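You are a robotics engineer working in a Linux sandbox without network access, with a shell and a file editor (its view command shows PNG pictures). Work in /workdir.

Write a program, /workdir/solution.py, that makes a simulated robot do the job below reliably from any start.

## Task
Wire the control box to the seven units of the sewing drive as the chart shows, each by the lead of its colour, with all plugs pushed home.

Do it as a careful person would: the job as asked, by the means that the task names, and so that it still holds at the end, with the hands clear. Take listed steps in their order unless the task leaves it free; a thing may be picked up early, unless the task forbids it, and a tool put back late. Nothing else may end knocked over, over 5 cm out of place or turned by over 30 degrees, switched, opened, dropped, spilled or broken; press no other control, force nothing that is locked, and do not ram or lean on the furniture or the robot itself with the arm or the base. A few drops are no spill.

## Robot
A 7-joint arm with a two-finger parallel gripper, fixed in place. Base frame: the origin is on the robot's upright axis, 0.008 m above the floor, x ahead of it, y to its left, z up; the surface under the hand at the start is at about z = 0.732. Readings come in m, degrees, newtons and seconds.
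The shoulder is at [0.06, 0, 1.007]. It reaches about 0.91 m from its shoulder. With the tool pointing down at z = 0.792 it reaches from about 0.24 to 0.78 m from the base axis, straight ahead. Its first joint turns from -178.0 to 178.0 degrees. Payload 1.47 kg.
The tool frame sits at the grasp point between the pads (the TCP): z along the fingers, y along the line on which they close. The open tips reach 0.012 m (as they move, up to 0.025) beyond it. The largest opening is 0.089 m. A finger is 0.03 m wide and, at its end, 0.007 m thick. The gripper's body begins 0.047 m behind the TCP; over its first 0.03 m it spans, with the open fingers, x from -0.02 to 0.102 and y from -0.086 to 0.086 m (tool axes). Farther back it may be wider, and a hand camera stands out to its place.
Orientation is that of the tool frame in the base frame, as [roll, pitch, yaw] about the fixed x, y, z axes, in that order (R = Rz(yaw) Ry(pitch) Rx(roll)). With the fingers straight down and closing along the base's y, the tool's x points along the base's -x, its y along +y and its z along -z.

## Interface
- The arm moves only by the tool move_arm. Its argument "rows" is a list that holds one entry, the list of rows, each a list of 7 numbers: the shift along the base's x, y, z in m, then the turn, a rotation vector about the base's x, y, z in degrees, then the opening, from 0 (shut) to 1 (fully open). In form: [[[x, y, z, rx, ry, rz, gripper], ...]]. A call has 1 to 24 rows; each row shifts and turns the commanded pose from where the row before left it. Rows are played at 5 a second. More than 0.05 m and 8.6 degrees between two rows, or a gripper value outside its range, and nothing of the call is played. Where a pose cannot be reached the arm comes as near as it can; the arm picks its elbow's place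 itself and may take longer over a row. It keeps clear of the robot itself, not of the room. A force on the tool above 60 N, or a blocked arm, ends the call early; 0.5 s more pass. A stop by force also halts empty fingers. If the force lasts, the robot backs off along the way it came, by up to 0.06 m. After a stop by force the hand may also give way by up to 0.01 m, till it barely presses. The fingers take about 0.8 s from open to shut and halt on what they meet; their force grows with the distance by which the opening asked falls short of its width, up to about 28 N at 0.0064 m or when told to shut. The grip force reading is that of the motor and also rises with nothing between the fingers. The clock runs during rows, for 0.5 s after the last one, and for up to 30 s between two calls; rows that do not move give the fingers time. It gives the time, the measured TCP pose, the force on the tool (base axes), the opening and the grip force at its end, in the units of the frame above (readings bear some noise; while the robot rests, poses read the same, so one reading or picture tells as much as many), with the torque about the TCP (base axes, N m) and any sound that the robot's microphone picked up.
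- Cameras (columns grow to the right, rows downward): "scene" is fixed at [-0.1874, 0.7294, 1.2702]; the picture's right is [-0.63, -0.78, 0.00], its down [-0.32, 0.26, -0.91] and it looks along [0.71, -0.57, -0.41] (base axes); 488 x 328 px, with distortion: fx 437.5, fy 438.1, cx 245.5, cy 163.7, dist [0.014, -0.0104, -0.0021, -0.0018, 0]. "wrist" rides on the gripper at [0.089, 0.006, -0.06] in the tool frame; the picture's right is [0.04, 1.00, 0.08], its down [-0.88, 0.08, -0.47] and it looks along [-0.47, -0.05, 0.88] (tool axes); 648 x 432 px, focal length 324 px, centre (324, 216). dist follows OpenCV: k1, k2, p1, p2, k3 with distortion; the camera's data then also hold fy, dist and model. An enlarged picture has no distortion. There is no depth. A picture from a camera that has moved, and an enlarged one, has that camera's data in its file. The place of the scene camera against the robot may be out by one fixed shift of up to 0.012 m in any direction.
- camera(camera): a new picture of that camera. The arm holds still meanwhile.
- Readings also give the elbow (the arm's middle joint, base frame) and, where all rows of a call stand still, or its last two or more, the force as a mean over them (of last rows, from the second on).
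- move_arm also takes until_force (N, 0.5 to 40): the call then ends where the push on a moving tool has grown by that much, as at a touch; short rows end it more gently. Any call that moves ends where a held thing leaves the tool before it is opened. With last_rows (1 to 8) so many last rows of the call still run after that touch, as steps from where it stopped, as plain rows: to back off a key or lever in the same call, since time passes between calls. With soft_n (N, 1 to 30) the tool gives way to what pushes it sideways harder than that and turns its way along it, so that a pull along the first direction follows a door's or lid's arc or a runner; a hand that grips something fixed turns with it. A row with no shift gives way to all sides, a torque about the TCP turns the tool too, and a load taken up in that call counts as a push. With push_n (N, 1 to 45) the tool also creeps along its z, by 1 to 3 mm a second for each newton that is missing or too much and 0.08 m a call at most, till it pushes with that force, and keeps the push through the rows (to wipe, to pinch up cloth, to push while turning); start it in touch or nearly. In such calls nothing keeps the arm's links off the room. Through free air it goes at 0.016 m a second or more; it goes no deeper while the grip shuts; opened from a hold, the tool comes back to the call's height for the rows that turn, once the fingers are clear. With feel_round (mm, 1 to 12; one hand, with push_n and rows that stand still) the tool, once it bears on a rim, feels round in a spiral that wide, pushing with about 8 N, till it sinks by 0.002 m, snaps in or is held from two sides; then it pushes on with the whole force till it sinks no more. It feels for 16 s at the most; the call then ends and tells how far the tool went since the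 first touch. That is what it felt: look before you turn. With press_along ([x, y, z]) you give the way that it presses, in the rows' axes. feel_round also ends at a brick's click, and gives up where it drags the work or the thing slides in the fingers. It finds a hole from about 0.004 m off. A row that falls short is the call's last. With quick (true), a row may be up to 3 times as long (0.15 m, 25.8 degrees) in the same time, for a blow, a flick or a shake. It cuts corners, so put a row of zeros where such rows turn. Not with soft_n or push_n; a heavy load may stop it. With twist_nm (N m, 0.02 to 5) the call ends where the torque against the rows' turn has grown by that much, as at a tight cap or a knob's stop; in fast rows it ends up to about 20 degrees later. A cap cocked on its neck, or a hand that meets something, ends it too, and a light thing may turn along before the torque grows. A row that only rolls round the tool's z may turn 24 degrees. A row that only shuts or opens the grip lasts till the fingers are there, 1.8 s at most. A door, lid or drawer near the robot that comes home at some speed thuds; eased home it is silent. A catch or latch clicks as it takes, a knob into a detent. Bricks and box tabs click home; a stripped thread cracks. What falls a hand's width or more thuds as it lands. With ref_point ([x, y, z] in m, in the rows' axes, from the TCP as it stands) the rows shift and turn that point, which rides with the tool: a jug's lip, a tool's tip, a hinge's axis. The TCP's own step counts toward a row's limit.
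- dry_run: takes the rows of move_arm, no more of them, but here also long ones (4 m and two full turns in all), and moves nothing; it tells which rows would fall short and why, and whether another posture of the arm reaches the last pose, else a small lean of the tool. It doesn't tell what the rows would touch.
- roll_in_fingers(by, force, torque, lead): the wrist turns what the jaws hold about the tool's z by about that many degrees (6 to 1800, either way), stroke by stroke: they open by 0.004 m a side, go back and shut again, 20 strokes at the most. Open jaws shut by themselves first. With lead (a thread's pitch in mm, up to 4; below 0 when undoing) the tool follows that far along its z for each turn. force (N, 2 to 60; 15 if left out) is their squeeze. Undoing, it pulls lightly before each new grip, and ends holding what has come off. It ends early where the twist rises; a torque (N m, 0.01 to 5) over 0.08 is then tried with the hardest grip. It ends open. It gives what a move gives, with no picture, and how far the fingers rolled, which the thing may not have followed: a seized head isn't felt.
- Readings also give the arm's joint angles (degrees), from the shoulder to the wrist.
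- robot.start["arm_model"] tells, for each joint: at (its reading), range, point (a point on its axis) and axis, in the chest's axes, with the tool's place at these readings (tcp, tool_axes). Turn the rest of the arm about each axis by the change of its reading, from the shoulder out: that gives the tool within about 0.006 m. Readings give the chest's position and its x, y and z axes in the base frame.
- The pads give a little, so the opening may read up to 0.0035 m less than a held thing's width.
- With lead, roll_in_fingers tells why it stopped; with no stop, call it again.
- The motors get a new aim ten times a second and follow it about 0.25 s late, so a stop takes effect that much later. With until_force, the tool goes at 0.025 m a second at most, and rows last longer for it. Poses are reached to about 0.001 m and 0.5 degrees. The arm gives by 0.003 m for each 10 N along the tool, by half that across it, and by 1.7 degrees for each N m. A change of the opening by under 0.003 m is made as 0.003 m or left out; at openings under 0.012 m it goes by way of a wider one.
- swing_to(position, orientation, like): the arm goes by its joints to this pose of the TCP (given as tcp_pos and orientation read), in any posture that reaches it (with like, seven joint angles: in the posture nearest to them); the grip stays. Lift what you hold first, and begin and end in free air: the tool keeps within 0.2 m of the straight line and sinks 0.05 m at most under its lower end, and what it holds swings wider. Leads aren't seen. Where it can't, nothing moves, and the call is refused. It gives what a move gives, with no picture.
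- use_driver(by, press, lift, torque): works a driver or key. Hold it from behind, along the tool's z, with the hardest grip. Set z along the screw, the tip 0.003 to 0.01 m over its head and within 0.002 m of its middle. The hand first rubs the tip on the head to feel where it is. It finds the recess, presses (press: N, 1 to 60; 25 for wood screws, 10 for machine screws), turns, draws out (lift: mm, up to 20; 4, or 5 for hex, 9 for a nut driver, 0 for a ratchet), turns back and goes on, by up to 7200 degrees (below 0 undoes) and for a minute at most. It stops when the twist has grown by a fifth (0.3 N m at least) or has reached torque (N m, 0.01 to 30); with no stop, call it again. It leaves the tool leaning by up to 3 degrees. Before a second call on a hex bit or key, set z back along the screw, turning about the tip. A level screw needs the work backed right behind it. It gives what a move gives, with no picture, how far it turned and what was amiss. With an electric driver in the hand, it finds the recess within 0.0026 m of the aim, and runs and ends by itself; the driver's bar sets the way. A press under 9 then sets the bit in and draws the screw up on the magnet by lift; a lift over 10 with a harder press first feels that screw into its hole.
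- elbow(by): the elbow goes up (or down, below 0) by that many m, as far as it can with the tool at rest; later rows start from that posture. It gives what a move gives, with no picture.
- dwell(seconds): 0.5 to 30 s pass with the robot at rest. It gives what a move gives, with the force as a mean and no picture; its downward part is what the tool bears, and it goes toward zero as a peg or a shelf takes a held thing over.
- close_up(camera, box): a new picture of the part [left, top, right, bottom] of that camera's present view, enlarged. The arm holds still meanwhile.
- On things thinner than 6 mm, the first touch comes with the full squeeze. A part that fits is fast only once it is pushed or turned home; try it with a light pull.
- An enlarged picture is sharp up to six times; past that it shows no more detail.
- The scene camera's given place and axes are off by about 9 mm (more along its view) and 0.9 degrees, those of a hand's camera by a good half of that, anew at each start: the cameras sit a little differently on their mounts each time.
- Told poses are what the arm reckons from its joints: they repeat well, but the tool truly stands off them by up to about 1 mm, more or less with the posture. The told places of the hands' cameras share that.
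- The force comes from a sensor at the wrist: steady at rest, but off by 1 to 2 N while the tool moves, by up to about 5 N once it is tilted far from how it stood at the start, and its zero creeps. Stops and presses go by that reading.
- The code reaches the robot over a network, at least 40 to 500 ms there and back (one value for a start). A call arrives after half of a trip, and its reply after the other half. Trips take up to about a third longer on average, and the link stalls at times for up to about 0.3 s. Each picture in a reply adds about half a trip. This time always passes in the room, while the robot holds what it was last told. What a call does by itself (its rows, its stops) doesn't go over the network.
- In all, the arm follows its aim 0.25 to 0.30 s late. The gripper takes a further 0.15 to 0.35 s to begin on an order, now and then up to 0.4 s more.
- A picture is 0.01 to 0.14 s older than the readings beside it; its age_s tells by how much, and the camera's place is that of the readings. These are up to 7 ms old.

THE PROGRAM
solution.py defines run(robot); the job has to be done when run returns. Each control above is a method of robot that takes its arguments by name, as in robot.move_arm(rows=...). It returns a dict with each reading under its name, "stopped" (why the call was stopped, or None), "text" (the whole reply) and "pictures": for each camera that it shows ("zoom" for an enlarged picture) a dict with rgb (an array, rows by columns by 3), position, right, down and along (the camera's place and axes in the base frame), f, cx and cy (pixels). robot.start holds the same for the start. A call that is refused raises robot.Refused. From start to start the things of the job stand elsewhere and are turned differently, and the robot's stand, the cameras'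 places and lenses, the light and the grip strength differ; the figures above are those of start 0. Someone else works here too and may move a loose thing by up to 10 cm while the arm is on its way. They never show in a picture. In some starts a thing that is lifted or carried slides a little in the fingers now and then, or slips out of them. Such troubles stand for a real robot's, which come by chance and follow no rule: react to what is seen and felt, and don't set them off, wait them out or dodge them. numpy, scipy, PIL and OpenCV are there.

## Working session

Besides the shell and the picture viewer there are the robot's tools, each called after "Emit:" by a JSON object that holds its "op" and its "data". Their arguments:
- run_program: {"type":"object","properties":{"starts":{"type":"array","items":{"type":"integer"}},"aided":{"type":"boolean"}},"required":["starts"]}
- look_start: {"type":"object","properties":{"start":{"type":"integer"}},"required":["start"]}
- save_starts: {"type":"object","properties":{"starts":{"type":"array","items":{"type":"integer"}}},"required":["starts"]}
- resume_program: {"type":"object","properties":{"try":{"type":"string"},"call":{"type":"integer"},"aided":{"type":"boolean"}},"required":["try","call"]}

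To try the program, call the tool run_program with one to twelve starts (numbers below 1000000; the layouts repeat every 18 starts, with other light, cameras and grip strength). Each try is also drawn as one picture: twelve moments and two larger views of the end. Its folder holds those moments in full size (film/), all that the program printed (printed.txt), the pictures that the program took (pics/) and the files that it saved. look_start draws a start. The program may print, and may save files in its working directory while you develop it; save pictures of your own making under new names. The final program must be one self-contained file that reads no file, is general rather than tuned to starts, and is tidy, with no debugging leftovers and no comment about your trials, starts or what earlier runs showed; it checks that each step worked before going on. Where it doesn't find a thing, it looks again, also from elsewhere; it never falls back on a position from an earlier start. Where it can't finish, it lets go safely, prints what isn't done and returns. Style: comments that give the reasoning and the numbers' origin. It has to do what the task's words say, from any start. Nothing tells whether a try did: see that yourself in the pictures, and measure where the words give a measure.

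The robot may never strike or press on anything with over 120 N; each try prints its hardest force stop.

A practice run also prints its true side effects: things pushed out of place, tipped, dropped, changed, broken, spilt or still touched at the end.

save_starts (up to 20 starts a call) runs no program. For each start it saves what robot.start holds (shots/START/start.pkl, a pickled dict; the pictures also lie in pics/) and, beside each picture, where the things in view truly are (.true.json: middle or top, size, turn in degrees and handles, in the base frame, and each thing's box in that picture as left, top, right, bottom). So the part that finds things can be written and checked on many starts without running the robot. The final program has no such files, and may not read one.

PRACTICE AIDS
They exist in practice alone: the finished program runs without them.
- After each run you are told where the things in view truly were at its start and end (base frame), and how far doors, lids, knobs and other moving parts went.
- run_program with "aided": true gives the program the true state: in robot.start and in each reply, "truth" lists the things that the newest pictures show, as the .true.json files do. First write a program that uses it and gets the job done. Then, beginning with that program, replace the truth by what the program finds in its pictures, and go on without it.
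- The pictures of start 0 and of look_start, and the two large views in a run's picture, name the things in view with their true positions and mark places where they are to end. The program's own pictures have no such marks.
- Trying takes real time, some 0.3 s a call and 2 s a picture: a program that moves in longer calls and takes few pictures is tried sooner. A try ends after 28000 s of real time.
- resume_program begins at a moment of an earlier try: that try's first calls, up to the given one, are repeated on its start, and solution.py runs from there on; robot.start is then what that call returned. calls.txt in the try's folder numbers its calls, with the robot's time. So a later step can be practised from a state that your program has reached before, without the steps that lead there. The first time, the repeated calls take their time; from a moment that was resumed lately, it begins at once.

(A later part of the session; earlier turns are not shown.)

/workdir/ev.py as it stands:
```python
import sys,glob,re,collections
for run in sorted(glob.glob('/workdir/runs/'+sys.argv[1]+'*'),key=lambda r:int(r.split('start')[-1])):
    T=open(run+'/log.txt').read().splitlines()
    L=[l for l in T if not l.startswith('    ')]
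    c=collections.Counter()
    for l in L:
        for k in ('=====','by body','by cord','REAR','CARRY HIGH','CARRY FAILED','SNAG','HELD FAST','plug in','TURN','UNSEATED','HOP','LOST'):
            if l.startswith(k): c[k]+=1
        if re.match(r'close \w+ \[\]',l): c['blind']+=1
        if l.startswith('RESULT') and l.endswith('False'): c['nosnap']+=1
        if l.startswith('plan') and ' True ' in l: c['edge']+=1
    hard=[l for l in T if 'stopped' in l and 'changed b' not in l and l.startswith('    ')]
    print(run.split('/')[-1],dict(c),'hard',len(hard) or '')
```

Emit:
{"op": "run_program", "data": {"starts": [90,93,94,96,97,98,101,103,105,106,107,114]}}

```text
start 90: the program ran to its end; ended at 1405 s after 873 calls; force stops 0; side effects: none; picture: runs/045_start90/film.png
truly, at the start (base frame, m): blue lead middle [0.545, 0.272, 0.735]; blue plug middle [0.523, 0.528, 0.738], turned 3.0 degrees; blue plug middle [0.569, 0.018, 0.738], turned -167.0 degrees; green lead middle [0.525, 0.038, 0.735]; green plug middle [0.55, 0.294, 0.738], turned -12.0 degrees; green plug middle [0.506, -0.219, 0.738], turned 175.0 degrees; yellow lead middle [0.337, 0.11, 0.735]; yellow plug middle [0.335, 0.356, 0.738], turned 19.0 degrees; yellow plug middle [0.323, -0.123, 0.738], turned -135.0 degrees; red lead middle [0.48, 0.103, 0.737]; red plug middle [0.438, 0.345, 0.738], turned 18.0 degrees; red plug middle [0.416, -0.13, 0.738], turned 140.0 degrees; white lead middle [0.373, 0.015, 0.735]; white plug middle [0.393, 0.27, 0.738], turned -3.0 degrees; white plug middle [0.359, -0.241, 0.738], turned 177.0 degrees; orange lead middle [0.477, 0.194, 0.735]
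truly, at the end (base frame, m): blue lead middle [0.521, 0.304, 0.749]; blue plug middle [0.564, 0.468, 0.776], turned -87.0 degrees; blue plug middle [0.575, 0.197, 0.776], turned -86.0 degrees; green lead middle [0.499, 0.138, 0.756]; green plug middle [0.573, 0.278, 0.776], turned -87.0 degrees; green plug middle [0.578, 0.163, 0.776], turned -86.0 degrees; yellow lead middle [0.45, 0.25, 0.752]; yellow plug middle [0.569, 0.363, 0.776], turned -88.0 degrees; yellow plug middle [0.579, 0.128, 0.776], turned -88.0 degrees; red lead middle [0.468, -0.047, 0.751]; red plug middle [0.579, 0.094, 0.776], turned -88.0 degrees; red plug middle [0.59, -0.171, 0.776], turned -88.0 degrees; white lead middle [0.476, -0.1, 0.756]; white plug middle [0.58, 0.059, 0.776], turned -88.0 degrees; white plug middle [0.594, -0.246, 0.776], turned -88.0 degrees; orange lead middle [0.454, -0.04, 0.751]

start 93: the program ran to its end; ended at 1346 s after 832 calls; force stops 0; side effects: none; picture: runs/045_start93/film.png
truly, at the start (base frame, m): blue lead middle [0.423, 0.168, 0.742]; blue plug middle [0.417, 0.41, 0.745], turned -32.0 degrees; blue plug middle [0.413, -0.082, 0.745], turned 170.0 degrees; green lead middle [0.589, 0.022, 0.742]; green plug middle [0.595, 0.28, 0.745], turned -2.0 degrees; green plug middle [0.581, -0.236, 0.745], turned 178.0 degrees; yellow lead middle [0.387, 0.228, 0.742]; yellow plug middle [0.392, 0.468, 0.745], turned -36.0 degrees; yellow plug middle [0.375, -0.022, 0.745], turned 174.0 degrees; red lead middle [0.547, 0.13, 0.742]; red plug middle [0.602, 0.343, 0.745], turned -57.0 degrees; red plug middle [0.578, -0.116, 0.745], turned 179.0 degrees; white lead middle [0.347, 0.107, 0.742]; white plug middle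 [0.347, 0.355, 0.745], turned 22.0 degrees; white plug middle [0.336, -0.143, 0.745], turned -167.0 degrees; orange lead middle [0.522, 0.326, 0.742]
truly, at the end (base frame, m): blue lead middle [0.491, 0.397, 0.758]; blue plug middle [0.612, 0.533, 0.782], turned -90.0 degrees; blue plug middle [0.609, 0.262, 0.782], turned -91.0 degrees; green lead middle [0.51, 0.239, 0.756]; green plug middle [0.61, 0.343, 0.782], turned -90.0 degrees; green plug middle [0.609, 0.227, 0.782], turned -89.0 degrees; yellow lead middle [0.485, 0.311, 0.759]; yellow plug middle [0.611, 0.428, 0.782], turned -91.0 degrees; yellow plug middle [0.609, 0.193, 0.783], turned -91.0 degrees; red lead middle [0.496, 0.026, 0.757]; red plug middle [0.606, 0.158, 0.782], turned -91.0 degrees; red plug middle [0.603, -0.107, 0.782], turned -91.0 degrees; white lead middle [0.493, -0.032, 0.76]; white plug middle [0.606, 0.123, 0.783], turned -90.0 degrees; white plug middle [0.603, -0.182, 0.782], turned -91.0 degrees; orange lead middle [0.509, 0.032, 0.757]

start 94: the program ran to its end; ended at 1465 s after 918 calls; force stops 0; side effects: none; picture: runs/045_start94/film.png
truly, at the start (base frame, m): blue lead middle [0.315, 0.45, 0.743]; blue plug middle [0.125, 0.61, 0.746], turned 71.0 degrees; blue plug middle [0.445, 0.236, 0.746], turned -158.0 degrees; green lead middle [0.428, 0.407, 0.743]; green plug middle [0.265, 0.607, 0.746], turned 39.0 degrees; green plug middle [0.587, 0.203, 0.746], turned -142.0 degrees; yellow lead middle [0.208, 0.32, 0.745]; yellow plug middle [0.039, 0.488, 0.746], turned 79.0 degrees; yellow plug middle [0.347, 0.122, 0.746], turned -110.0 degrees; red lead middle [0.329, 0.397, 0.744]; red plug middle [0.118, 0.54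, 0.746], turned 58.0 degrees; red plug middle [0.501, 0.215, 0.746], turned -148.0 degrees; white lead middle [0.28, 0.158, 0.742]; white plug middle [0.13, 0.344, 0.746], turned 66.0 degrees; white plug middle [0.435, -0.015, 0.746], turned -109.0 degrees; orange lead middle [0.375, 0.328, 0.745]
truly, at the end (base frame, m): blue lead middle [0.226, 0.523, 0.76]; blue plug middle [0.24, 0.698, 0.784], turned -52.0 degrees; blue plug middle [0.406, 0.486, 0.784], turned -52.0 degrees; green lead middle [0.364, 0.45, 0.758]; green plug middle [0.358, 0.549, 0.784], turned -52.0 degrees; green plug middle [0.428, 0.458, 0.785], turned -52.0 degrees; yellow lead middle [0.274, 0.454, 0.761]; yellow plug middle [0.305, 0.616, 0.784], turned -52.0 degrees; yellow plug middle [0.45, 0.431, 0.785], turned -53.0 degrees; red lead middle [0.446, 0.271, 0.764]; red plug middle [0.469, 0.402, 0.784], turned -53.0 degrees; red plug middle [0.632, 0.193, 0.784], turned -54.0 degrees; white lead middle [0.5, 0.186, 0.762]; white plug middle [0.492, 0.374, 0.784], turned -52.0 degrees; white plug middle [0.679, 0.134, 0.784], turned -52.0 degrees; orange lead middle [0.427, 0.286, 0.762]

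start 96: the program ran to its end; ended at 1553 s after 938 calls; force stops 0; side effects: none; picture: runs/045_start96/film.png
truly, at the start (base frame, m): blue lead middle [0.406, 0.38, 0.743]; blue plug middle [0.299, 0.61, 0.746], turned 24.0 degrees; blue plug middle [0.58, 0.21, 0.746], turned -107.0 degrees; green lead middle [0.487, 0.399, 0.743]; green plug middle [0.352, 0.601, 0.746], turned 14.0 degrees; green plug middle [0.621, 0.202, 0.746], turned -174.0 degrees; yellow lead middle [0.29, 0.378, 0.745]; yellow plug middle [0.131, 0.58, 0.746], turned 44.0 degrees; yellow plug middle [0.434, 0.165, 0.747], turned -152.0 degrees; red lead middle [0.399, 0.307, 0.744]; red plug middle [0.242, 0.488, 0.746], turned -1.0 degrees; red plug middle [0.613, 0.175, 0.746], turned -111.0 degrees; white lead middle [0.451, 0.19, 0.745]; white plug middle [0.238, 0.323, 0.746], turned 53.0 degrees; white plug middle [0.673, 0.088, 0.746], turned -94.0 degrees; orange lead middle [0.377, 0.409, 0.746]
truly, at the end (base frame, m): blue lead middle [0.372, 0.505, 0.768]; blue plug middle [0.306, 0.699, 0.783], turned -49.0 degrees; blue plug middle [0.478, 0.486, 0.783], turned -49.0 degrees; green lead middle [0.406, 0.397, 0.759]; green plug middle [0.425, 0.553, 0.782], turned -51.0 degrees; green plug middle [0.5, 0.461, 0.782], turned -51.0 degrees; yellow lead middle [0.407, 0.422, 0.771]; yellow plug middle [0.372, 0.619, 0.783], turned -50.0 degrees; yellow plug middle [0.521, 0.435, 0.783], turned -50.0 degrees; red lead middle [0.537, 0.227, 0.758]; red plug middle [0.54, 0.408, 0.782], turned -51.0 degrees; red plug middle [0.707, 0.202, 0.782], turned -51.0 degrees; white lead middle [0.576, 0.195, 0.76]; white plug middle [0.561, 0.382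, 0.782], turned -51.0 degrees; white plug middle [0.754, 0.143, 0.782], turned -51.0 degrees; orange lead middle [0.508, 0.302, 0.759]

start 97: the program ran to its end; ended at 1795 s after 1207 calls; force stops 0; side effects: none; picture: runs/045_start97/film.png
truly, at the start (base frame, m): blue lead middle [0.497, 0.203, 0.742]; blue plug middle [0.496, 0.456, 0.745], turned -9.0 degrees; blue plug middle [0.491, -0.047, 0.744], turned -167.0 degrees; green lead middle [0.581, 0.18, 0.741]; green plug middle [0.538, 0.435, 0.744], turned 9.0 degrees; green plug middle [0.62, -0.075, 0.744], turned -171.0 degrees; yellow lead middle [0.394, 0.24, 0.741]; yellow plug middle [0.354, 0.481, 0.744], turned -16.0 degrees; yellow plug middle [0.405, -0.008, 0.744], turned 162.0 degrees; red lead middle [0.536, 0.078, 0.741]; red plug middle [0.566, 0.331, 0.745], turned 4.0 degrees; red plug middle [0.498, -0.175, 0.744], turned 172.0 degrees; white lead middle [0.3, 0.068, 0.732]; white plug middle [0.346, 0.278, 0.745], turned -71.0 degrees; white plug middle [0.378, -0.166, 0.744], turned -158.0 degrees; orange lead middle [0.516, 0.311, 0.742]
truly, at the end (base frame, m): blue lead middle [0.482, 0.408, 0.758]; blue plug middle [0.591, 0.556, 0.782], turned -87.0 degrees; blue plug middle [0.608, 0.286, 0.782], turned -86.0 degrees; green lead middle [0.573, 0.246, 0.763]; green plug middle [0.604, 0.366, 0.782], turned -86.0 degrees; green plug middle [0.611, 0.251, 0.782], turned -86.0 degrees; yellow lead middle [0.483, 0.324, 0.759]; yellow plug middle [0.598, 0.451, 0.782], turned -87.0 degrees; yellow plug middle [0.613, 0.216, 0.782], turned -86.0 degrees; red lead middle [0.507, 0.039, 0.756]; red plug middle [0.611, 0.181, 0.782], turned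 -86.0 degrees; red plug middle [0.629, -0.083, 0.781], turned -86.0 degrees; white lead middle [0.516, -0.024, 0.76]; white plug middle [0.615, 0.147, 0.782], turned -86.0 degrees; white plug middle [0.634, -0.158, 0.782], turned -87.0 degrees; orange lead middle [0.514, 0.11, 0.755]

start 98: the program ran to its end; ended at 1718 s after 1108 calls; force stops 0; side effects: none; picture: runs/045_start98/film.png
truly, at the start (base frame, m): blue lead middle [0.236, 0.48, 0.747]; blue plug middle [0.104, 0.66, 0.748], turned 75.0 degrees; blue plug middle [0.342, 0.28, 0.748], turned -140.0 degrees; green lead middle [0.312, 0.516, 0.746]; green plug middle [0.15, 0.693, 0.748], turned 84.0 degrees; green plug middle [0.475, 0.334, 0.748], turned -114.0 degrees; yellow lead middle [0.149, 0.365, 0.746]; yellow plug middle [-0.041, 0.538, 0.748], turned 46.0 degrees; yellow plug middle [0.331, 0.184, 0.748], turned -132.0 degrees; red lead middle [0.435, 0.421, 0.745]; red plug middle [0.259, 0.606, 0.748], turned 43.0 degrees; red plug middle [0.607, 0.232, 0.748], turned -137.0 degrees; white lead middle [0.242, 0.275, 0.745]; white plug middle [0.057, 0.427, 0.748], turned 26.0 degrees; white plug middle [0.424, 0.116, 0.748], turned -152.0 degrees; orange lead middle [0.297, 0.454, 0.745]
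truly, at the end (base frame, m): blue lead middle [0.141, 0.583, 0.762]; blue plug middle [0.103, 0.764, 0.784], turned -40.0 degrees; blue plug middle [0.31, 0.586, 0.784], turned -41.0 degrees; green lead middle [0.235, 0.512, 0.764]; green plug middle [0.248, 0.641, 0.784], turned -41.0 degrees; green plug middle [0.337, 0.564, 0.784], turned -39.0 degrees; yellow lead middle [0.189, 0.527, 0.763]; yellow plug middle [0.183, 0.696, 0.784], turned -41.0 degrees; yellow plug middle [0.362, 0.542, 0.785], turned -41.0 degrees; red lead middle [0.404, 0.421, 0.772]; red plug middle [0.387, 0.519, 0.784], turned -40.0 degrees; red plug middle [0.587, 0.346, 0.784], turned -41.0 degrees; white lead middle [0.458, 0.313, 0.762]; white plug middle [0.412, 0.497, 0.785], turned -40.0 degrees; white plug middle [0.645, 0.297, 0.784], turned -41.0 degrees; orange lead middle [0.394, 0.443, 0.767]

start 101: the program ran to its end; ended at 1812 s after 1131 calls; force stops 0; side effects: none; picture: runs/045_start101/film.png
truly, at the start (base frame, m): blue lead middle [0.207, 0.505, 0.754]; blue plug middle [0.031, 0.655, 0.755], turned 16.0 degrees; blue plug middle [0.438, 0.424, 0.755], turned -124.0 degrees; green lead middle [0.313, 0.439, 0.754]; green plug middle [0.111, 0.593, 0.755], turned 45.0 degrees; green plug middle [0.478, 0.266, 0.755], turned 177.0 degrees; yellow lead middle [0.121, 0.358, 0.753]; yellow plug middle [-0.079, 0.47, 0.755], turned 97.0 degrees; yellow plug middle [0.287, 0.176, 0.755], turned -113.0 degrees; red lead middle [0.304, 0.434, 0.754]; red plug middle [0.165, 0.642, 0.755], turned 59.0 degrees; red plug middle [0.447, 0.225, 0.755], turned -158.0 degrees; white lead middle [0.245, 0.256, 0.752]; white plug middle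 [0.036, 0.402, 0.755], turned 55.0 degrees; white plug middle [0.452, 0.107, 0.755], turned -125.0 degrees; orange lead middle [0.23, 0.481, 0.753]
truly, at the end (base frame, m): blue lead middle [0.101, 0.597, 0.768]; blue plug middle [0.026, 0.772, 0.791], turned -39.0 degrees; blue plug middle [0.235, 0.594, 0.791], turned -41.0 degrees; green lead middle [0.199, 0.509, 0.772]; green plug middle [0.17, 0.65, 0.791], turned -40.0 degrees; green plug middle [0.26, 0.573, 0.791], turned -40.0 degrees; yellow lead middle [0.185, 0.53, 0.782]; yellow plug middle [0.105, 0.705, 0.792], turned 139.0 degrees; yellow plug middle [0.286, 0.551, 0.792], turned -40.0 degrees; red lead middle [0.361, 0.425, 0.779]; red plug middle [0.31, 0.528, 0.791], turned -40.0 degrees; red plug middle [0.511, 0.356, 0.791], turned -42.0 degrees; white lead middle [0.373, 0.337, 0.774]; white plug middle [0.335, 0.506, 0.791], turned -40.0 degrees; white plug middle [0.569, 0.308, 0.791], turned -41.0 degrees; orange lead middle [0.352, 0.414, 0.774]

start 103: the program ran to its end; ended at 1659 s after 853 calls; force stops 0; side effects: none; picture: runs/045_start103/film.png
truly, at the start (base frame, m): blue lead middle [0.212, 0.513, 0.749]; blue plug middle [0.089, 0.725, 0.752], turned 4.0 degrees; blue plug middle [0.4, 0.347, 0.752], turned -111.0 degrees; green lead middle [0.387, 0.491, 0.749]; green plug middle [0.251, 0.701, 0.752], turned 41.0 degrees; green plug middle [0.565, 0.356, 0.752], turned -80.0 degrees; yellow lead middle [0.212, 0.408, 0.75]; yellow plug middle [0.031, 0.583, 0.752], turned 38.0 degrees; yellow plug middle [0.337, 0.19, 0.752], turned -161.0 degrees; red lead middle [0.403, 0.399, 0.749]; red plug middle [0.262, 0.612, 0.752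], turned 34.0 degrees; red plug middle [0.552, 0.198, 0.752], turned -124.0 degrees; white lead middle [0.308, 0.28, 0.749]; white plug middle [0.114, 0.441, 0.752], turned 67.0 degrees; white plug middle [0.473, 0.088, 0.752], turned -128.0 degrees; orange lead middle [0.282, 0.547, 0.75]
truly, at the end (base frame, m): blue lead middle [0.166, 0.612, 0.765]; blue plug middle [0.153, 0.791, 0.789], turned -44.0 degrees; blue plug middle [0.345, 0.599, 0.789], turned -44.0 degrees; green lead middle [0.304, 0.554, 0.774]; green plug middle [0.288, 0.657, 0.789], turned -45.0 degrees; green plug middle [0.37, 0.575, 0.789], turned -44.0 degrees; yellow lead middle [0.223, 0.545, 0.767]; yellow plug middle [0.228, 0.717, 0.789], turned -45.0 degrees; yellow plug middle [0.394, 0.551, 0.789], turned -46.0 degrees; red lead middle [0.413, 0.383, 0.771]; red plug middle [0.417, 0.525, 0.789], turned -47.0 degrees; red plug middle [0.604, 0.338, 0.789], turned -45.0 degrees; white lead middle [0.468, 0.319, 0.769]; white plug middle [0.441, 0.501, 0.789], turned -45.0 degrees; white plug middle [0.658, 0.285, 0.789], turned -45.0 degrees; orange lead middle [0.402, 0.372, 0.765]

start 105: the program ran to its end; ended at 1608 s after 1078 calls; force stops 1, the hardest at 60 N; side effects: none; picture: runs/045_start105/film.png
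truly, at the start (base frame, m): blue lead middle [0.38, 0.238, 0.749]; blue plug middle [0.365, 0.495, 0.752], turned 3.0 degrees; blue plug middle [0.39, -0.018, 0.752], turned -177.0 degrees; green lead middle [0.449, 0.135, 0.749]; green plug middle [0.399, 0.387, 0.752], turned 11.0 degrees; green plug middle [0.497, -0.118, 0.752], turned -168.0 degrees; yellow lead middle [0.321, 0.156, 0.75]; yellow plug middle [0.319, 0.411, 0.752], turned -8.0 degrees; yellow plug middle [0.321, -0.098, 0.752], turned 172.0 degrees; red lead middle [0.432, 0.079, 0.75]; red plug middle [0.463, 0.333, 0.752], turned -5.0 degrees; red plug middle [0.399, -0.174, 0.752], turned 172.0 degrees; white lead middle [0.333, 0.067, 0.751]; white plug middle [0.349, 0.321, 0.752], turned 5.0 degrees; white plug middle [0.28, -0.181, 0.752], turned 161.0 degrees; orange lead middle [0.531, 0.211, 0.749]
truly, at the end (base frame, m): blue lead middle [0.423, 0.35, 0.765]; blue plug middle [0.537, 0.491, 0.789], turned -88.0 degrees; blue plug middle [0.545, 0.217, 0.789], turned -89.0 degrees; green lead middle [0.425, 0.221, 0.763]; green plug middle [0.543, 0.301, 0.789], turned -88.0 degrees; green plug middle [0.547, 0.183, 0.789], turned -88.0 degrees; yellow lead middle [0.504, 0.195, 0.795]; yellow plug middle [0.54, 0.385, 0.789], turned 94.0 degrees; yellow plug middle [0.548, 0.149, 0.789], turned 93.0 degrees; red lead middle [0.435, -0.018, 0.765]; red plug middle [0.547, 0.116, 0.788], turned -88.0 degrees; red plug middle [0.556, -0.149, 0.788], turned -88.0 degrees; white lead middle [0.532, -0.038, 0.802]; white plug middle [0.548, 0.082, 0.789], turned -87.0 degrees; white plug middle [0.559, -0.223, 0.789], turned -90.0 degrees; orange lead middle [0.441, 0.028, 0.763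]

start 106: the program ran to its end; ended at 1154 s after 731 calls; force stops 0; side effects: none; picture: runs/045_start106/film.png
truly, at the start (base frame, m): blue lead middle [0.515, 0.163, 0.752]; blue plug middle [0.558, 0.417, 0.755], turned -9.0 degrees; blue plug middle [0.465, -0.089, 0.755], turned 169.0 degrees; green lead middle [0.545, -0.027, 0.752]; green plug middle [0.585, 0.225, 0.755], turned -14.0 degrees; green plug middle [0.578, -0.267, 0.755], turned -141.0 degrees; yellow lead middle [0.504, 0.147, 0.753]; yellow plug middle [0.597, 0.384, 0.755], turned -6.0 degrees; yellow plug middle [0.401, -0.088, 0.755], turned 149.0 degrees; red lead middle [0.54, -0.091, 0.754]; red plug middle [0.552, 0.158, 0.755], turned -7.0 degrees; red plug middle [0.446, -0.313, 0.755], turned 137.0 degrees; white lead middle [0.369, -0.144, 0.752]; white plug middle [0.393, 0.1, 0.755], turned -27.0 degrees; white plug middle [0.423, -0.391, 0.755], turned -166.0 degrees; orange lead middle [0.605, 0.101, 0.752]
truly, at the end (base frame, m): blue lead middle [0.563, 0.235, 0.769]; blue plug middle [0.692, 0.372, 0.792], turned -95.0 degrees; blue plug middle [0.668, 0.101, 0.792], turned -95.0 degrees; green lead middle [0.552, 0.101, 0.766]; green plug middle [0.675, 0.183, 0.792], turned -95.0 degrees; green plug middle [0.665, 0.066, 0.792], turned -95.0 degrees; yellow lead middle [0.559, 0.187, 0.77]; yellow plug middle [0.683, 0.267, 0.792], turned -95.0 degrees; yellow plug middle [0.662, 0.033, 0.792], turned -95.0 degrees; red lead middle [0.527, -0.125, 0.769]; red plug middle [0.657, -0.001, 0.792], turned 85.0 degrees; red plug middle [0.634, -0.265, 0.792], turned 85.0 degrees; white lead middle [0.53, -0.181, 0.771]; white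 plug middle [0.654, -0.036, 0.792], turned -95.0 degrees; white plug middle [0.627, -0.34, 0.792], turned -95.0 degrees; orange lead middle [0.524, -0.095, 0.766]

start 107: the program ran to its end; ended at 1747 s after 1043 calls; force stops 0; side effects: none; picture: runs/045_start107/film.png
truly, at the start (base frame, m): blue lead middle [0.393, -0.186, 0.735]; blue plug middle [0.57, 0.0, 0.738], turned -45.0 degrees; blue plug middle [0.202, -0.358, 0.738], turned 125.0 degrees; green lead middle [0.436, -0.287, 0.736]; green plug middle [0.629, -0.144, 0.738], turned -70.0 degrees; green plug middle [0.319, -0.502, 0.738], turned 125.0 degrees; yellow lead middle [0.338, -0.152, 0.735]; yellow plug middle [0.497, 0.048, 0.738], turned -38.0 degrees; yellow plug middle [0.152, -0.327, 0.738], turned 131.0 degrees; red lead middle [0.301, -0.329, 0.735]; red plug middle [0.467, -0.134, 0.738], turned -41.0 degrees; red plug middle [0.134, -0.522, 0.738], turned 139.0 degrees; white lead middle [0.258, -0.199, 0.736]; white plug middle [0.391, 0.015, 0.738], turned -35.0 degrees; white plug middle [0.099, -0.394, 0.738], turned 124.0 degrees; orange lead middle [0.512, -0.165, 0.735]
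truly, at the end (base frame, m): blue lead middle [0.557, -0.044, 0.751]; blue plug middle [0.735, -0.013, 0.775], turned -128.0 degrees; blue plug middle [0.564, -0.224, 0.775], turned -129.0 degrees; green lead middle [0.465, -0.152, 0.751]; green plug middle [0.616, -0.161, 0.775], turned -129.0 degrees; green plug middle [0.543, -0.251, 0.775], turned -128.0 degrees; yellow lead middle [0.49, -0.168, 0.76]; yellow plug middle [0.669, -0.095, 0.775], turned -128.0 degrees; yellow plug middle [0.521, -0.278, 0.775], turned -128.0 degrees; red lead middle [0.326, -0.331, 0.747]; red plug middle [0.498, -0.303, 0.774], turned -129.0 degrees; red plug middle [0.331, -0.51, 0.775], turned -129.0 degrees; white lead middle [0.325, -0.373, 0.757]; white plug middle [0.476, -0.33, 0.776], turned -143.0 degrees; white plug middle [0.284, -0.568, 0.775], turned -130.0 degrees; orange lead middle [0.369, -0.301, 0.748]

start 114: the program ran to its end; ended at 2033 s after 1389 calls; force stops 0; side effects: none; picture: runs/045_start114/film.png
truly, at the start (base frame, m): blue lead middle [0.405, 0.379, 0.743]; blue plug middle [0.299, 0.609, 0.746], turned 25.0 degrees; blue plug middle [0.579, 0.211, 0.746], turned -106.0 degrees; green lead middle [0.486, 0.4, 0.743]; green plug middle [0.353, 0.601, 0.746], turned 13.0 degrees; green plug middle [0.619, 0.203, 0.746], turned -175.0 degrees; yellow lead middle [0.291, 0.378, 0.745]; yellow plug middle [0.434, 0.165, 0.747], turned -152.0 degrees; red lead middle [0.397, 0.304, 0.744]; red plug middle [0.248, 0.487, 0.746], turned -8.0 degrees; red plug middle [0.612, 0.175, 0.746], turned -109.0 degrees; white lead middle [0.451, 0.189, 0.745]; white plug middle [0.24, 0.324, 0.746], turned 50.0 degrees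; white plug middle [0.666, 0.092, 0.746], turned -83.0 degrees; orange lead middle [0.379, 0.408, 0.746]; orange plug middle [0.538, 0.231, 0.747], turned -109.0 degrees
truly, at the end (base frame, m): blue lead middle [0.363, 0.504, 0.764]; blue plug middle [0.306, 0.7, 0.783], turned -50.0 degrees; blue plug middle [0.479, 0.486, 0.783], turned -50.0 degrees; green lead middle [0.448, 0.399, 0.764]; green plug middle [0.426, 0.552, 0.783], turned -49.0 degrees; green plug middle [0.5, 0.461, 0.782], turned -52.0 degrees; yellow lead middle [0.404, 0.425, 0.762]; yellow plug middle [0.372, 0.619, 0.782], turned 129.0 degrees; yellow plug middle [0.521, 0.435, 0.782], turned 129.0 degrees; red lead middle [0.542, 0.223, 0.757]; red plug middle [0.54, 0.407, 0.782], turned -51.0 degrees; red plug middle [0.707, 0.201, 0.782], turned -50.0 degrees; white lead middle [0.577, 0.196, 0.759]; white plug middle [0.561, 0.381, 0.782], turned -51.0 degrees; white plug middle [0.754, 0.143, 0.782], turned -51.0 degrees; orange lead middle [0.512, 0.304, 0.759]
```

```bash
cd /workdir; cp -r src src_v8; ./fin 045; python3 ev.py 045 | cut -c1-260
```

```text
045_start101 : 14 seated, least score 0.77 most gap 0.5
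045_start103 : 14 seated, least score 0.58 most gap 1.5
045_start105 : 14 seated, least score 0.84 most gap 1.5
045_start106 : 14 seated, least score 0.76 most gap 0.5
045_start107 : 14 seated, least score 0.79 most gap 1.0
045_start114 : 14 seated, least score 0.77 most gap 1.0
045_start90 : 14 seated, least score 0.68 most gap 0.5
045_start93 : 14 seated, least score 0.83 most gap 1.0
045_start94 : 14 seated, least score 0.72 most gap 2.0
045_start96 : 14 seated, least score 0.84 most gap 1.0
045_start97 : 14 seated, least score 0.75 most gap 6.0
045_start98 : 14 seated, least score 0.8 most gap 1.5
045_start90 {'=====': 14, 'by body': 7, 'plug in': 14} hard 
045_start93 {'=====': 15, 'plug in': 14, 'by body': 2, 'by cord': 8, 'blind': 2} hard 
045_start94 {'=====': 16, 'plug in': 15, 'by body': 5, 'CARRY HIGH': 1, 'CARRY FAILED': 1, 'SNAG': 2, 'HELD FAST': 3, 'by cord': 2} hard 1
045_start96 {'=====': 15, 'plug in': 15, 'by body': 6, 'HELD FAST': 2, 'CARRY HIGH': 1, 'CARRY FAILED': 1, 'SNAG': 1, 'by cord': 1} hard 
045_start97 {'=====': 19, 'plug in': 17, 'by body': 7, 'by cord': 5, 'REAR': 4, 'UNSEATED': 2, 'SNAG': 1, 'blind': 1, 'nosnap': 1} hard 2
045_start98 {'=====': 16, 'by body': 4, 'plug in': 16, 'REAR': 5, 'nosnap': 1, 'by cord': 4, 'blind': 2} hard 1
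045_start101 {'=====': 14, 'plug in': 14, 'by body': 6, 'by cord': 1, 'blind': 2, 'REAR': 3} hard 2
045_start103 {'=====': 15, 'by cord': 4, 'blind': 4, 'plug in': 15, 'by body': 2, 'CARRY HIGH': 1, 'CARRY FAILED': 1, 'REAR': 2, 'SNAG': 1} hard 
045_start105 {'=====': 20, 'plug in': 16, 'REAR': 6, 'nosnap': 1, 'UNSEATED': 2, 'by cord': 4, 'by body': 6, 'HELD FAST': 3} hard 4
045_start106 {'=====': 14, 'plug in': 14, 'by body': 2, 'by cord': 2, 'blind': 1} hard 
045_start107 {'=====': 14, 'by cord': 1, 'plug in': 14, 'REAR': 8, 'by body': 3} hard 3
045_start114 {'=====': 19, 'plug in': 18, 'REAR': 2, 'by body': 7, 'HELD FAST': 1, 'CARRY HIGH': 1, 'CARRY FAILED': 1, 'SNAG': 1, 'by cord': 3, 'blind': 2, 'nosnap': 1} hard 1
```

```bash
cd /workdir && ./lg 045_start97 240 | grep -v "^held\|^plug in\|^plan\|^close" | grep -n "=====\|UNSEAT\|RESEAT\|RESULT\|REAR\|SNAG" | tail -50; grep "^seated" runs/045_start97/log.txt | tail -16
```

```text
3:===== 62.4 the unit for port 2 green
5:RESULT the unit for port 2 green True
6:===== 136.3 port 2 green
10:RESULT port 2 green True
11:===== 251.5 the unit for port 6 orange
13:RESULT the unit for port 6 orange True
14:===== 319.4 port 6 orange
31:===== 457.5 port 4 red
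33:REAR PUSH
35:RESULT port 4 red True
36:UNSEATED port 4
37:===== 562.6 port 4 red
38:RESEAT 0.0116 [-0.34, -0.13, 0.21]
39:REAR PUSH
41:===== 624.2 the unit for port 4 red
47:RESULT the unit for port 4 red True
48:===== 738.8 port 6 orange
52:RESULT port 6 orange True
53:===== 835.1 the unit for port 1 blue
55:RESULT the unit for port 1 blue True
56:===== 906.3 port 1 blue
59:SNAG [1.4, -3.5, -1.2]
63:RESULT port 1 blue True
64:===== 1030.0 the unit for port 7 purple
66:RESULT the unit for port 7 purple True
67:===== 1104.0 port 7 purple
69:RESULT port 7 purple True
70:===== 1174.0 the unit for port 3 yellow
72:RESULT the unit for port 3 yellow True
73:===== 1247.9 port 3 yellow
75:REAR PUSH
77:RESULT port 3 yellow True
78:UNSEATED port 4
79:===== 1367.6 port 4 red
80:RESEAT 0.0116 [0.2, 0.03, 0.22]
81:===== 1406.6 port 4 red
90:REAR PUSH
92:RESULT port 4 red False
93:===== 1591.0 port 4 red
94:RESEAT 0.0112 [-0.28, -0.05, 0.2]
95:RESULT port 4 red True
96:===== 1653.9 the unit for port 5 white
98:RESULT the unit for port 5 white True
99:===== 1722.5 port 5 white
101:RESULT port 5 white True
seated the unit for port 6 orange [(0.92, -1.5), (0.92, -2.5)]
seated port 7 purple [(0.79, 0.0), (0.87, 0.5)]
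seated port 1 blue [(0.78, 0.0)]
seated the unit for port 1 blue [(0.99, 1.0)]
seated port 2 green [(0.95, 0.5), (0.82, -1.5)]
seated the unit for port 2 green [(0.9, -1.0)]
seated port 3 yellow [(0.75, -0.5), (0.73, -1.5)]
seated the unit for port 3 yellow [(0.9, -1.0)]
seated port 4 red [(0.9, -6.0), (0.77, -7.5)]
seated the unit for port 4 red [(0.95, -0.5), (0.83, 0.5)]
seated port 5 white [(1.13, 1.0)]
seated the unit for port 5 white [(1.14, 0.5)]
seated port 6 orange [(0.79, -1.5), (0.85, -1.5)]
seated the unit for port 6 orange [(0.92, -1.5), (0.95, -1.5)]
seated port 7 purple [(0.79, 0.5), (0.88, 1.0)]
seated the unit for port 7 purple [(0.98, 0.5)]
```

```bash
cd /workdir && grep -n "force" runs/045_start105/log.txt | grep -v until_force | cut -c1-300 | head; grep -n -i "above\|60 N" runs/045_start105/log.txt | cut -c1-330 | head
```

```text
127:    mv 134.2 [0.5247, -0.0699, 0.816] [180.0, -2.6, 1.4] F [-3.0, 0.4, 1.3] M [-0.02, -0.12, 0.0] w 0.0 [15, 13, -23, 130, 10, 36, -17]  stopped in row 2: the force on the tool passed its {'heard': 'snap', 'stops so far': '1, the hardest at 60 N'}
127:    mv 134.2 [0.5247, -0.0699, 0.816] [180.0, -2.6, 1.4] F [-3.0, 0.4, 1.3] M [-0.02, -0.12, 0.0] w 0.0 [15, 13, -23, 130, 10, 36, -17]  stopped in row 2: the force on the tool passed its {'heard': 'snap', 'stops so far': '1, the hardest at 60 N'}
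128:    mv 135.2 [0.5245, -0.0698, 0.8159] [180.0, -3.1, 1.4] F [-0.7, 0.1, -0.2] M [-0.02, -0.1, -0.01] w 0.0 [15, 13, -23, 131, 10, 35, -17]   {'stops so far': '1, the hardest at 60 N'}
130:    mv 136.7 [0.5237, -0.069, 0.8156] [180.0, -3.1, 1.4] F [-0.3, -0.1, -0.1] M [0.02, -0.05, 0.0] w 0.0188 [15, 13, -23, 131, 10, 35, -17]   {'stops so far': '1, the hardest at 60 N'}
131:    mv 138.7 [0.5232, -0.0697, 0.846] [-180.0, -3.2, 1.4] F [-0.3, -0.2, -0.5] M [0.03, -0.04, 0.0] w 0.0188 [15, 9, -24, 130, 6, 39, -15] {'until_force': 5}  {'stops so far': '1, the hardest at 60 N'}
132:    mv 140.9 [0.523, -0.07, 0.8814] [179.9, -2.4, 1.4] F [-0.6, 0.1, -0.3] M [-0.01, -0.09, -0.01] w 0.0188 [16, 5, -24, 127, 3, 46, -13] {'until_force': 5}  {'stops so far': '1, the hardest at 60 N'}
133:    mv 141.9 [0.5226, -0.0694, 0.9066] [-179.9, -0.1, 1.4] F [-0.5, 0.0, -0.8] M [0.0, -0.07, 0.0] w 0.0188 [16, 4, -24, 123, 2, 53, -12]   {'stops so far': '1, the hardest at 60 N'}
134:    mv 144.3 [0.3488, -0.1805, 1.0283] [-179.9, -25.2, -27.6] F [0.0, 0.3, -0.2] M [-0.06, -0.02, -0.03] w 0.0887 [-8, -52, -21, 154, -22, 52, 13]   {'stops so far': '1, the hardest at 60 N'}
136:    mv 146.6 [0.3292, 0.0953, 1.0285] [179.9, -24.9, 16.0] F [-0.3, 0.1, -0.4] M [-0.01, -0.07, -0.02] w 0.0887 [23, -63, -1, 160, -4, 58, 8]   {'stops so far': '1, the hardest at 60 N'}
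138:    mv 149.2 [0.3375, 0.3882, 1.0282] [179.8, -25.0, 48.8] F [-0.4, -0.1, -0.5] M [0.03, -0.07, -0.03] w 0.0887 [40, -18, 14, 134, 3, 39, 4]   {'stops so far': '1, the hardest at 60 N'}
156:    mv 154.1 [0.5035, 0.3206, 0.8802] [-179.7, -0.2, 77.0] F [-0.2, 0.1, -0.5] M [-0.01, -0.03, 0.0] w 0.0199 [34, 20, 2, 106, -1, 54, -41]   {'stops so far': '1, the hardest at 60 N'}
```

```bash
cd /workdir && sed -n 88,129p runs/045_start105/log.txt | cut -c1-330
```

```text
    mv 96.2 [0.5413, -0.0691, 0.8124] [179.9, -4.7, 1.7] F [-18.2, -0.6, 0.4] M [0.02, 0.35, -0.01] w 0.0112 [15, 15, -23, 128, 12, 33, -19]   
    mv 97.2 [0.5431, -0.0689, 0.8124] [179.9, -4.7, 1.7] F [-18.5, -0.1, 0.5] M [-0.04, 0.37, -0.02] w 0.0112 [15, 16, -23, 128, 12, 33, -19]   
    mv 98.3 [0.5438, -0.069, 0.8124] [179.9, -4.6, 1.7] F [-18.3, -0.5, 0.0] M [-0.01, 0.37, -0.01] w 0.0112 [14, 16, -23, 128, 12, 33, -19]   
    mv 99.3 [0.5456, -0.0687, 0.8127] [179.9, -4.6, 1.7] F [-18.8, -1.3, 0.9] M [0.0, 0.39, -0.03] w 0.0112 [15, 16, -23, 128, 12, 34, -19]   
    mv 100.3 [0.5468, -0.0686, 0.8129] [179.9, -4.6, 1.7] F [-18.5, -1.3, 0.0] M [0.01, 0.38, -0.02] w 0.0112 [14, 16, -23, 127, 12, 34, -19]   
    mv 101.3 [0.5501, -0.0684, 0.8144] [179.9, -4.9, 1.9] F [-17.8, 0.2, 2.3] M [-0.01, 0.34, 0.06] w 0.0112 [14, 16, -23, 127, 12, 34, -19]   
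profile 5.5:14(0,2) 5.1:15(0,1) 5.1:15(0,1) 4.3:18(0,2) 3.3:18(0,1) 1.5:19(1,1) 0.8:19(0,0) -1.0:19(-1,1) -2.2:19(-1,0) -5.5:18(1,3) [1.1, -5.5, 1.2]
    mv 102.4 [0.5498, -0.0683, 0.8144] [179.7, -5.6, 1.9] F [-3.9, -1.6, -5.6] M [-0.06, 0.14, 0.0] w 0.0108 [15, 16, -23, 128, 12, 33, -19]   
    mv 103.4 [0.5493, -0.0683, 0.8152] [179.7, -6.0, 1.8] F [-3.5, -1.6, -2.9] M [-0.02, 0.1, -0.01] w 0.0108 [14, 16, -23, 128, 12, 32, -19]   
    mv 104.4 [0.5493, -0.0684, 0.8153] [179.7, -6.1, 1.9] F [-2.8, -0.6, -2.5] M [0.0, 0.09, 0.0] w 0.0108 [14, 16, -22, 128, 12, 32, -19]   
    mv 105.4 [0.5492, -0.0684, 0.8157] [179.7, -6.4, 1.9] F [-0.7, -0.5, -2.5] M [0.0, -0.01, -0.01] w 0.0108 [14, 15, -22, 128, 12, 32, -19]   
    mv 106.8 [0.5494, -0.0685, 0.816] [179.7, -6.4, 2.0] F [-0.5, -0.3, -0.4] M [0.0, -0.03, -0.01] w 0.0188 [14, 15, -22, 128, 12, 32, -19]   
REAR PUSH
    mv 107.8 [0.5494, -0.0687, 0.8161] [179.7, -6.4, 1.9] F [-0.4, 0.1, -0.4] M [0.0, -0.04, 0.0] w 0.0192 [14, 15, -22, 128, 12, 32, -19]   
    mv 109.6 [0.5144, -0.0696, 0.8122] [179.7, -6.4, 1.9] F [0.2, 0.2, -0.1] M [-0.03, 0.02, -0.01] w 0.0192 [15, 10, -24, 136, 10, 29, -19]   
    mv 111.4 [0.5144, -0.0695, 0.8122] [179.7, -6.4, 1.9] F [0.1, 0.2, 0.0] M [-0.02, 0.02, -0.01] w 0.008 [15, 10, -24, 136, 10, 29, -19]   
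regrip 0.008 [-0.08, 0.21, 0.2]
    mv 112.5 [0.5161, -0.0696, 0.8123] [179.7, -6.4, 1.9] F [-0.2, 0.1, 0.0] M [-0.02, -0.03, -0.01] w 0.008 [15, 10, -23, 136, 10, 29, -19]   
    mv 113.5 [0.5168, -0.07, 0.8132] [179.7, -6.4, 1.9] F [-0.5, 0.3, -0.2] M [-0.01, -0.07, 0.0] w 0.008 [15, 10, -23, 136, 10, 29, -19]   
    mv 114.5 [0.5188, -0.0698, 0.8129] [179.7, -6.4, 1.9] F [-0.2, -0.1, 0.2] M [0.02, -0.03, 0.0] w 0.008 [15, 11, -23, 135, 10, 29, -19]   
    mv 115.5 [0.519, -0.0696, 0.8126] [179.8, -6.2, 1.9] F [-2.6, 0.0, 0.3] M [-0.02, 0.06, -0.01] w 0.008 [15, 11, -23, 135, 11, 29, -19]   
    mv 116.6 [0.5191, -0.0697, 0.8125] [179.8, -6.0, 1.9] F [-4.9, -0.2, 0.5] M [-0.02, 0.09, -0.01] w 0.008 [15, 11, -23, 135, 10, 30, -19]   
    mv 117.6 [0.5192, -0.0696, 0.8125] [179.8, -6.0, 1.9] F [-4.9, -0.2, 0.5] M [-0.02, 0.09, -0.01] w 0.008 [15, 11, -23, 135, 10, 30, -19]   
    mv 118.6 [0.5192, -0.0696, 0.8124] [179.8, -6.0, 1.9] F [-4.8, -0.1, 0.3] M [-0.03, 0.09, -0.01] w 0.008 [15, 11, -23, 135, 10, 30, -19]   
profile 5.9:0(0,0) 5.2:1(0,0) 3.2:0(-0,0) 3.0:3(0,1) 2.9:5(-0,1) 2.8:5(-0,1) 2.8:5(0,1) [0.9, 2.8, 2.7]
    mv 120.0 [0.5188, -0.0692, 0.8125] [179.9, -5.9, 1.8] F [-4.5, 0.6, 0.2] M [0.04, 0.03, 0.01] w 0.0 [15, 11, -23, 135, 10, 30, -18]   
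    mv 121.1 [0.5189, -0.0694, 0.8126] [179.9, -5.7, 1.8] F [-6.3, 0.3, 0.0] M [0.03, 0.09, 0.01] w 0.0 [15, 11, -23, 134, 10, 30, -18]   
    mv 122.1 [0.5191, -0.0695, 0.8123] [179.9, -5.4, 1.7] F [-10.3, -0.5, 1.1] M [0.01, 0.17, 0.0] w 0.0 [15, 11, -23, 134, 10, 30, -18]   
    mv 123.1 [0.5191, -0.0696, 0.8121] [-180.0, -5.3, 1.8] F [-12.3, 0.3, 1.9] M [0.06, 0.18, 0.02] w 0.0 [15, 12, -23, 134, 11, 31, -18]   
    mv 124.1 [0.5193, -0.0695, 0.812] [-180.0, -4.9, 1.6] F [-15.5, -0.6, 2.2] M [0.02, 0.25, 0.0] w 0.0 [15, 12, -23, 134, 10, 31, -18]   
    mv 125.1 [0.5194, -0.0695, 0.8119] [180.0, -4.7, 1.6] F [-17.8, -0.6, 2.0] M [0.02, 0.29, 0.0] w 0.0 [15, 12, -23, 133, 10, 32, -18]   
    mv 126.1 [0.5196, -0.0695, 0.8119] [180.0, -4.4, 1.5] F [-19.8, -0.6, 1.5] M [0.01, 0.34, 0.0] w 0.0 [15, 12, -23, 133, 10, 32, -18]   
    mv 127.1 [0.5197, -0.0695, 0.8119] [180.0, -4.2, 1.5] F [-21.6, -0.8, 1.2] M [0.03, 0.38, 0.0] w 0.0 [15, 12, -23, 133, 10, 32, -18]   
    mv 128.1 [0.5198, -0.0696, 0.8116] [180.0, -4.1, 1.6] F [-22.5, -0.1, 1.2] M [0.03, 0.44, 0.01] w 0.0 [15, 12, -23, 133, 10, 32, -18]   
    mv 129.2 [0.5201, -0.0695, 0.8115] [-180.0, -3.8, 1.5] F [-25.0, -0.8, 1.2] M [0.01, 0.5, 0.0] w 0.0 [15, 13, -23, 132, 10, 33, -18]   
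    mv 130.2 [0.5203, -0.0695, 0.8115] [-179.9, -3.5, 1.4] F [-28.2, -0.8, 1.5] M [0.02, 0.59, 0.0] w 0.0 [15, 13, -23, 132, 10, 33, -18]   
    mv 131.2 [0.5204, -0.0695, 0.8115] [-179.9, -3.3, 1.4] F [-31.3, -0.6, 2.7] M [0.01, 0.64, 0.01] w 0.0 [15, 13, -23, 132, 10, 34, -18]   
    mv 132.2 [0.5205, -0.0695, 0.8116] [-179.9, -3.0, 1.4] F [-33.4, -0.8, 2.5] M [0.02, 0.69, 0.01] w 0.0 [15, 13, -23, 131, 10, 34, -18]   
    mv 133.2 [0.5208, -0.0694, 0.8121] [-179.9, -2.8, 1.4] F [-35.5, -0.8, 3.1] M [0.01, 0.71, 0.0] w 0.0 [15, 13, -23, 131, 10, 34, -18]   
    mv 134.2 [0.5247, -0.0699, 0.816] [180.0, -2.6, 1.4] F [-3.0, 0.4, 1.3] M [-0.02, -0.12, 0.0] w 0.0 [15, 13, -23, 130, 10, 36, -17]  stopped in row 2: the force on the tool passed its {'heard': 'snap', 'stops so far': '1, the hardest at 60 N'}
    mv 135.2 [0.5245, -0.0698, 0.8159] [180.0, -3.1, 1.4] F [-0.7, 0.1, -0.2] M [-0.02, -0.1, -0.01] w 0.0 [15, 13, -23, 131, 10, 35, -17]   {'stops so far': '1, the hardest at 60 N'}
RESULT the unit for port 6 orange True
```

```bash
cd /workdir && ./lg 045_start97 420 | grep -v "^plan\|^close" | awk '/=====/{p=($0~/port 4 red/ && $0!~/unit/)} p' ; grep "^seated.* port 4 red" runs/045_start97/log.txt | grep -v unit
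```

```text
===== 457.5 port 4 red
take 7 -8 0.0 height -0.0001 width 0.0116 wanted 0.0115
plug in port 4 red [0.0201, 0.0, 0.0258] 7 0.0
REAR PUSH
regrip 0.0072 [0.17, -0.43, 0.4]
RESULT port 4 red True
UNSEATED port 4
===== 562.6 port 4 red
RESEAT 0.0116 [-0.34, -0.13, 0.21]
REAR PUSH
regrip 0.0084 [-0.02, 0.31, 0.21]
===== 1367.6 port 4 red
RESEAT 0.0116 [0.2, 0.03, 0.22]
plug in port 4 red [0.0208, 0.0, 0.0226] 7 0.0
===== 1406.6 port 4 red
spread 0.0031
spread 0.0077
take 7 0 0.0 height 0.0036 width 0 wanted 0.0115
by cord [0.0012, 0.1579, 0.0022] [-0.1433, -0.0711, 0.0] [-0.0808, 0.1134, 0.006] 60.0 0.0273 0.0076
take 0 0 0.0 height 0.0006 width 0.0036 wanted 0.0075
by cord [-0.1007, 0.0685, 0.0022] [0.0063, 0.0998, 0.0] [-0.0932, 0.1214, 0.006] -60.0 0.0212 0.0092
take 0 -8 0.0 height 0.0003 width 0.0032 wanted 0.0075
take 7 0 0.0 height 0.0007 width 0.0116 wanted 0.0115
plug in port 4 red [0.0209, -0.0, 0.0243] 7 0.0
REAR PUSH
regrip 0.0072 [0.26, 0.13, -0.11]
RESULT port 4 red False
===== 1591.0 port 4 red
RESEAT 0.0112 [-0.28, -0.05, 0.2]
plug in port 4 red [0.0208, 0.0, 0.0226] 7 0.0
RESULT port 4 red True
seatedno port 4 red [(0.0, -12.1), (0.0, -12.1)]
seatedno port 4 red [(0.0, -12.1), (0.0, -12.1)]
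seatedno port 4 red [(0.0, -12.1), (0.0, -12.1)]
seatedno port 4 red [(0.0, -12.1), (0.0, -12.1)]
seatedno port 4 red [(0.0, -12.1), (0.0, -12.1)]
seated port 4 red [(0.91, -4.0), (0.75, -5.0)]
seated port 4 red [(0.91, -4.0), (0.75, -5.0), (0.89, -4.5)]
seated port 4 red [(0.9, -5.0), (0.78, -4.5)]
seated port 4 red [(0.92, -4.5), (0.75, -5.0)]
seated port 4 red [(0.91, -3.5), (0.78, -5.0)]
seated port 4 red [(0.81, -5.0), (0.92, -4.0)]
seated port 4 red [(0.77, -5.0), (0.91, -4.5)]
seated port 4 red [(0.91, -4.5), (0.79, -5.0)]
seated port 4 red [(0.92, -3.5), (0.77, -5.5)]
seated port 4 red [(0.78, -5.0), (0.92, -4.5)]
seated port 4 red [(0.73, -8.9), (0.83, -9.0)]
seated port 4 red [(0.73, -8.9), (0.83, -9.0), (0.79, -8.5)]
seatedno port 4 red [(0.0, -12.1), (0.0, -12.1)]
seatedno port 4 red [(0.93, -5.0), (0.67, -6.9)]
seated port 4 red [(0.89, -5.5), (0.77, -7.0)]
seated port 4 red [(0.89, -6.0), (0.79, -7.5)]
seated port 4 red [(0.9, -6.0), (0.77, -7.5)]
```

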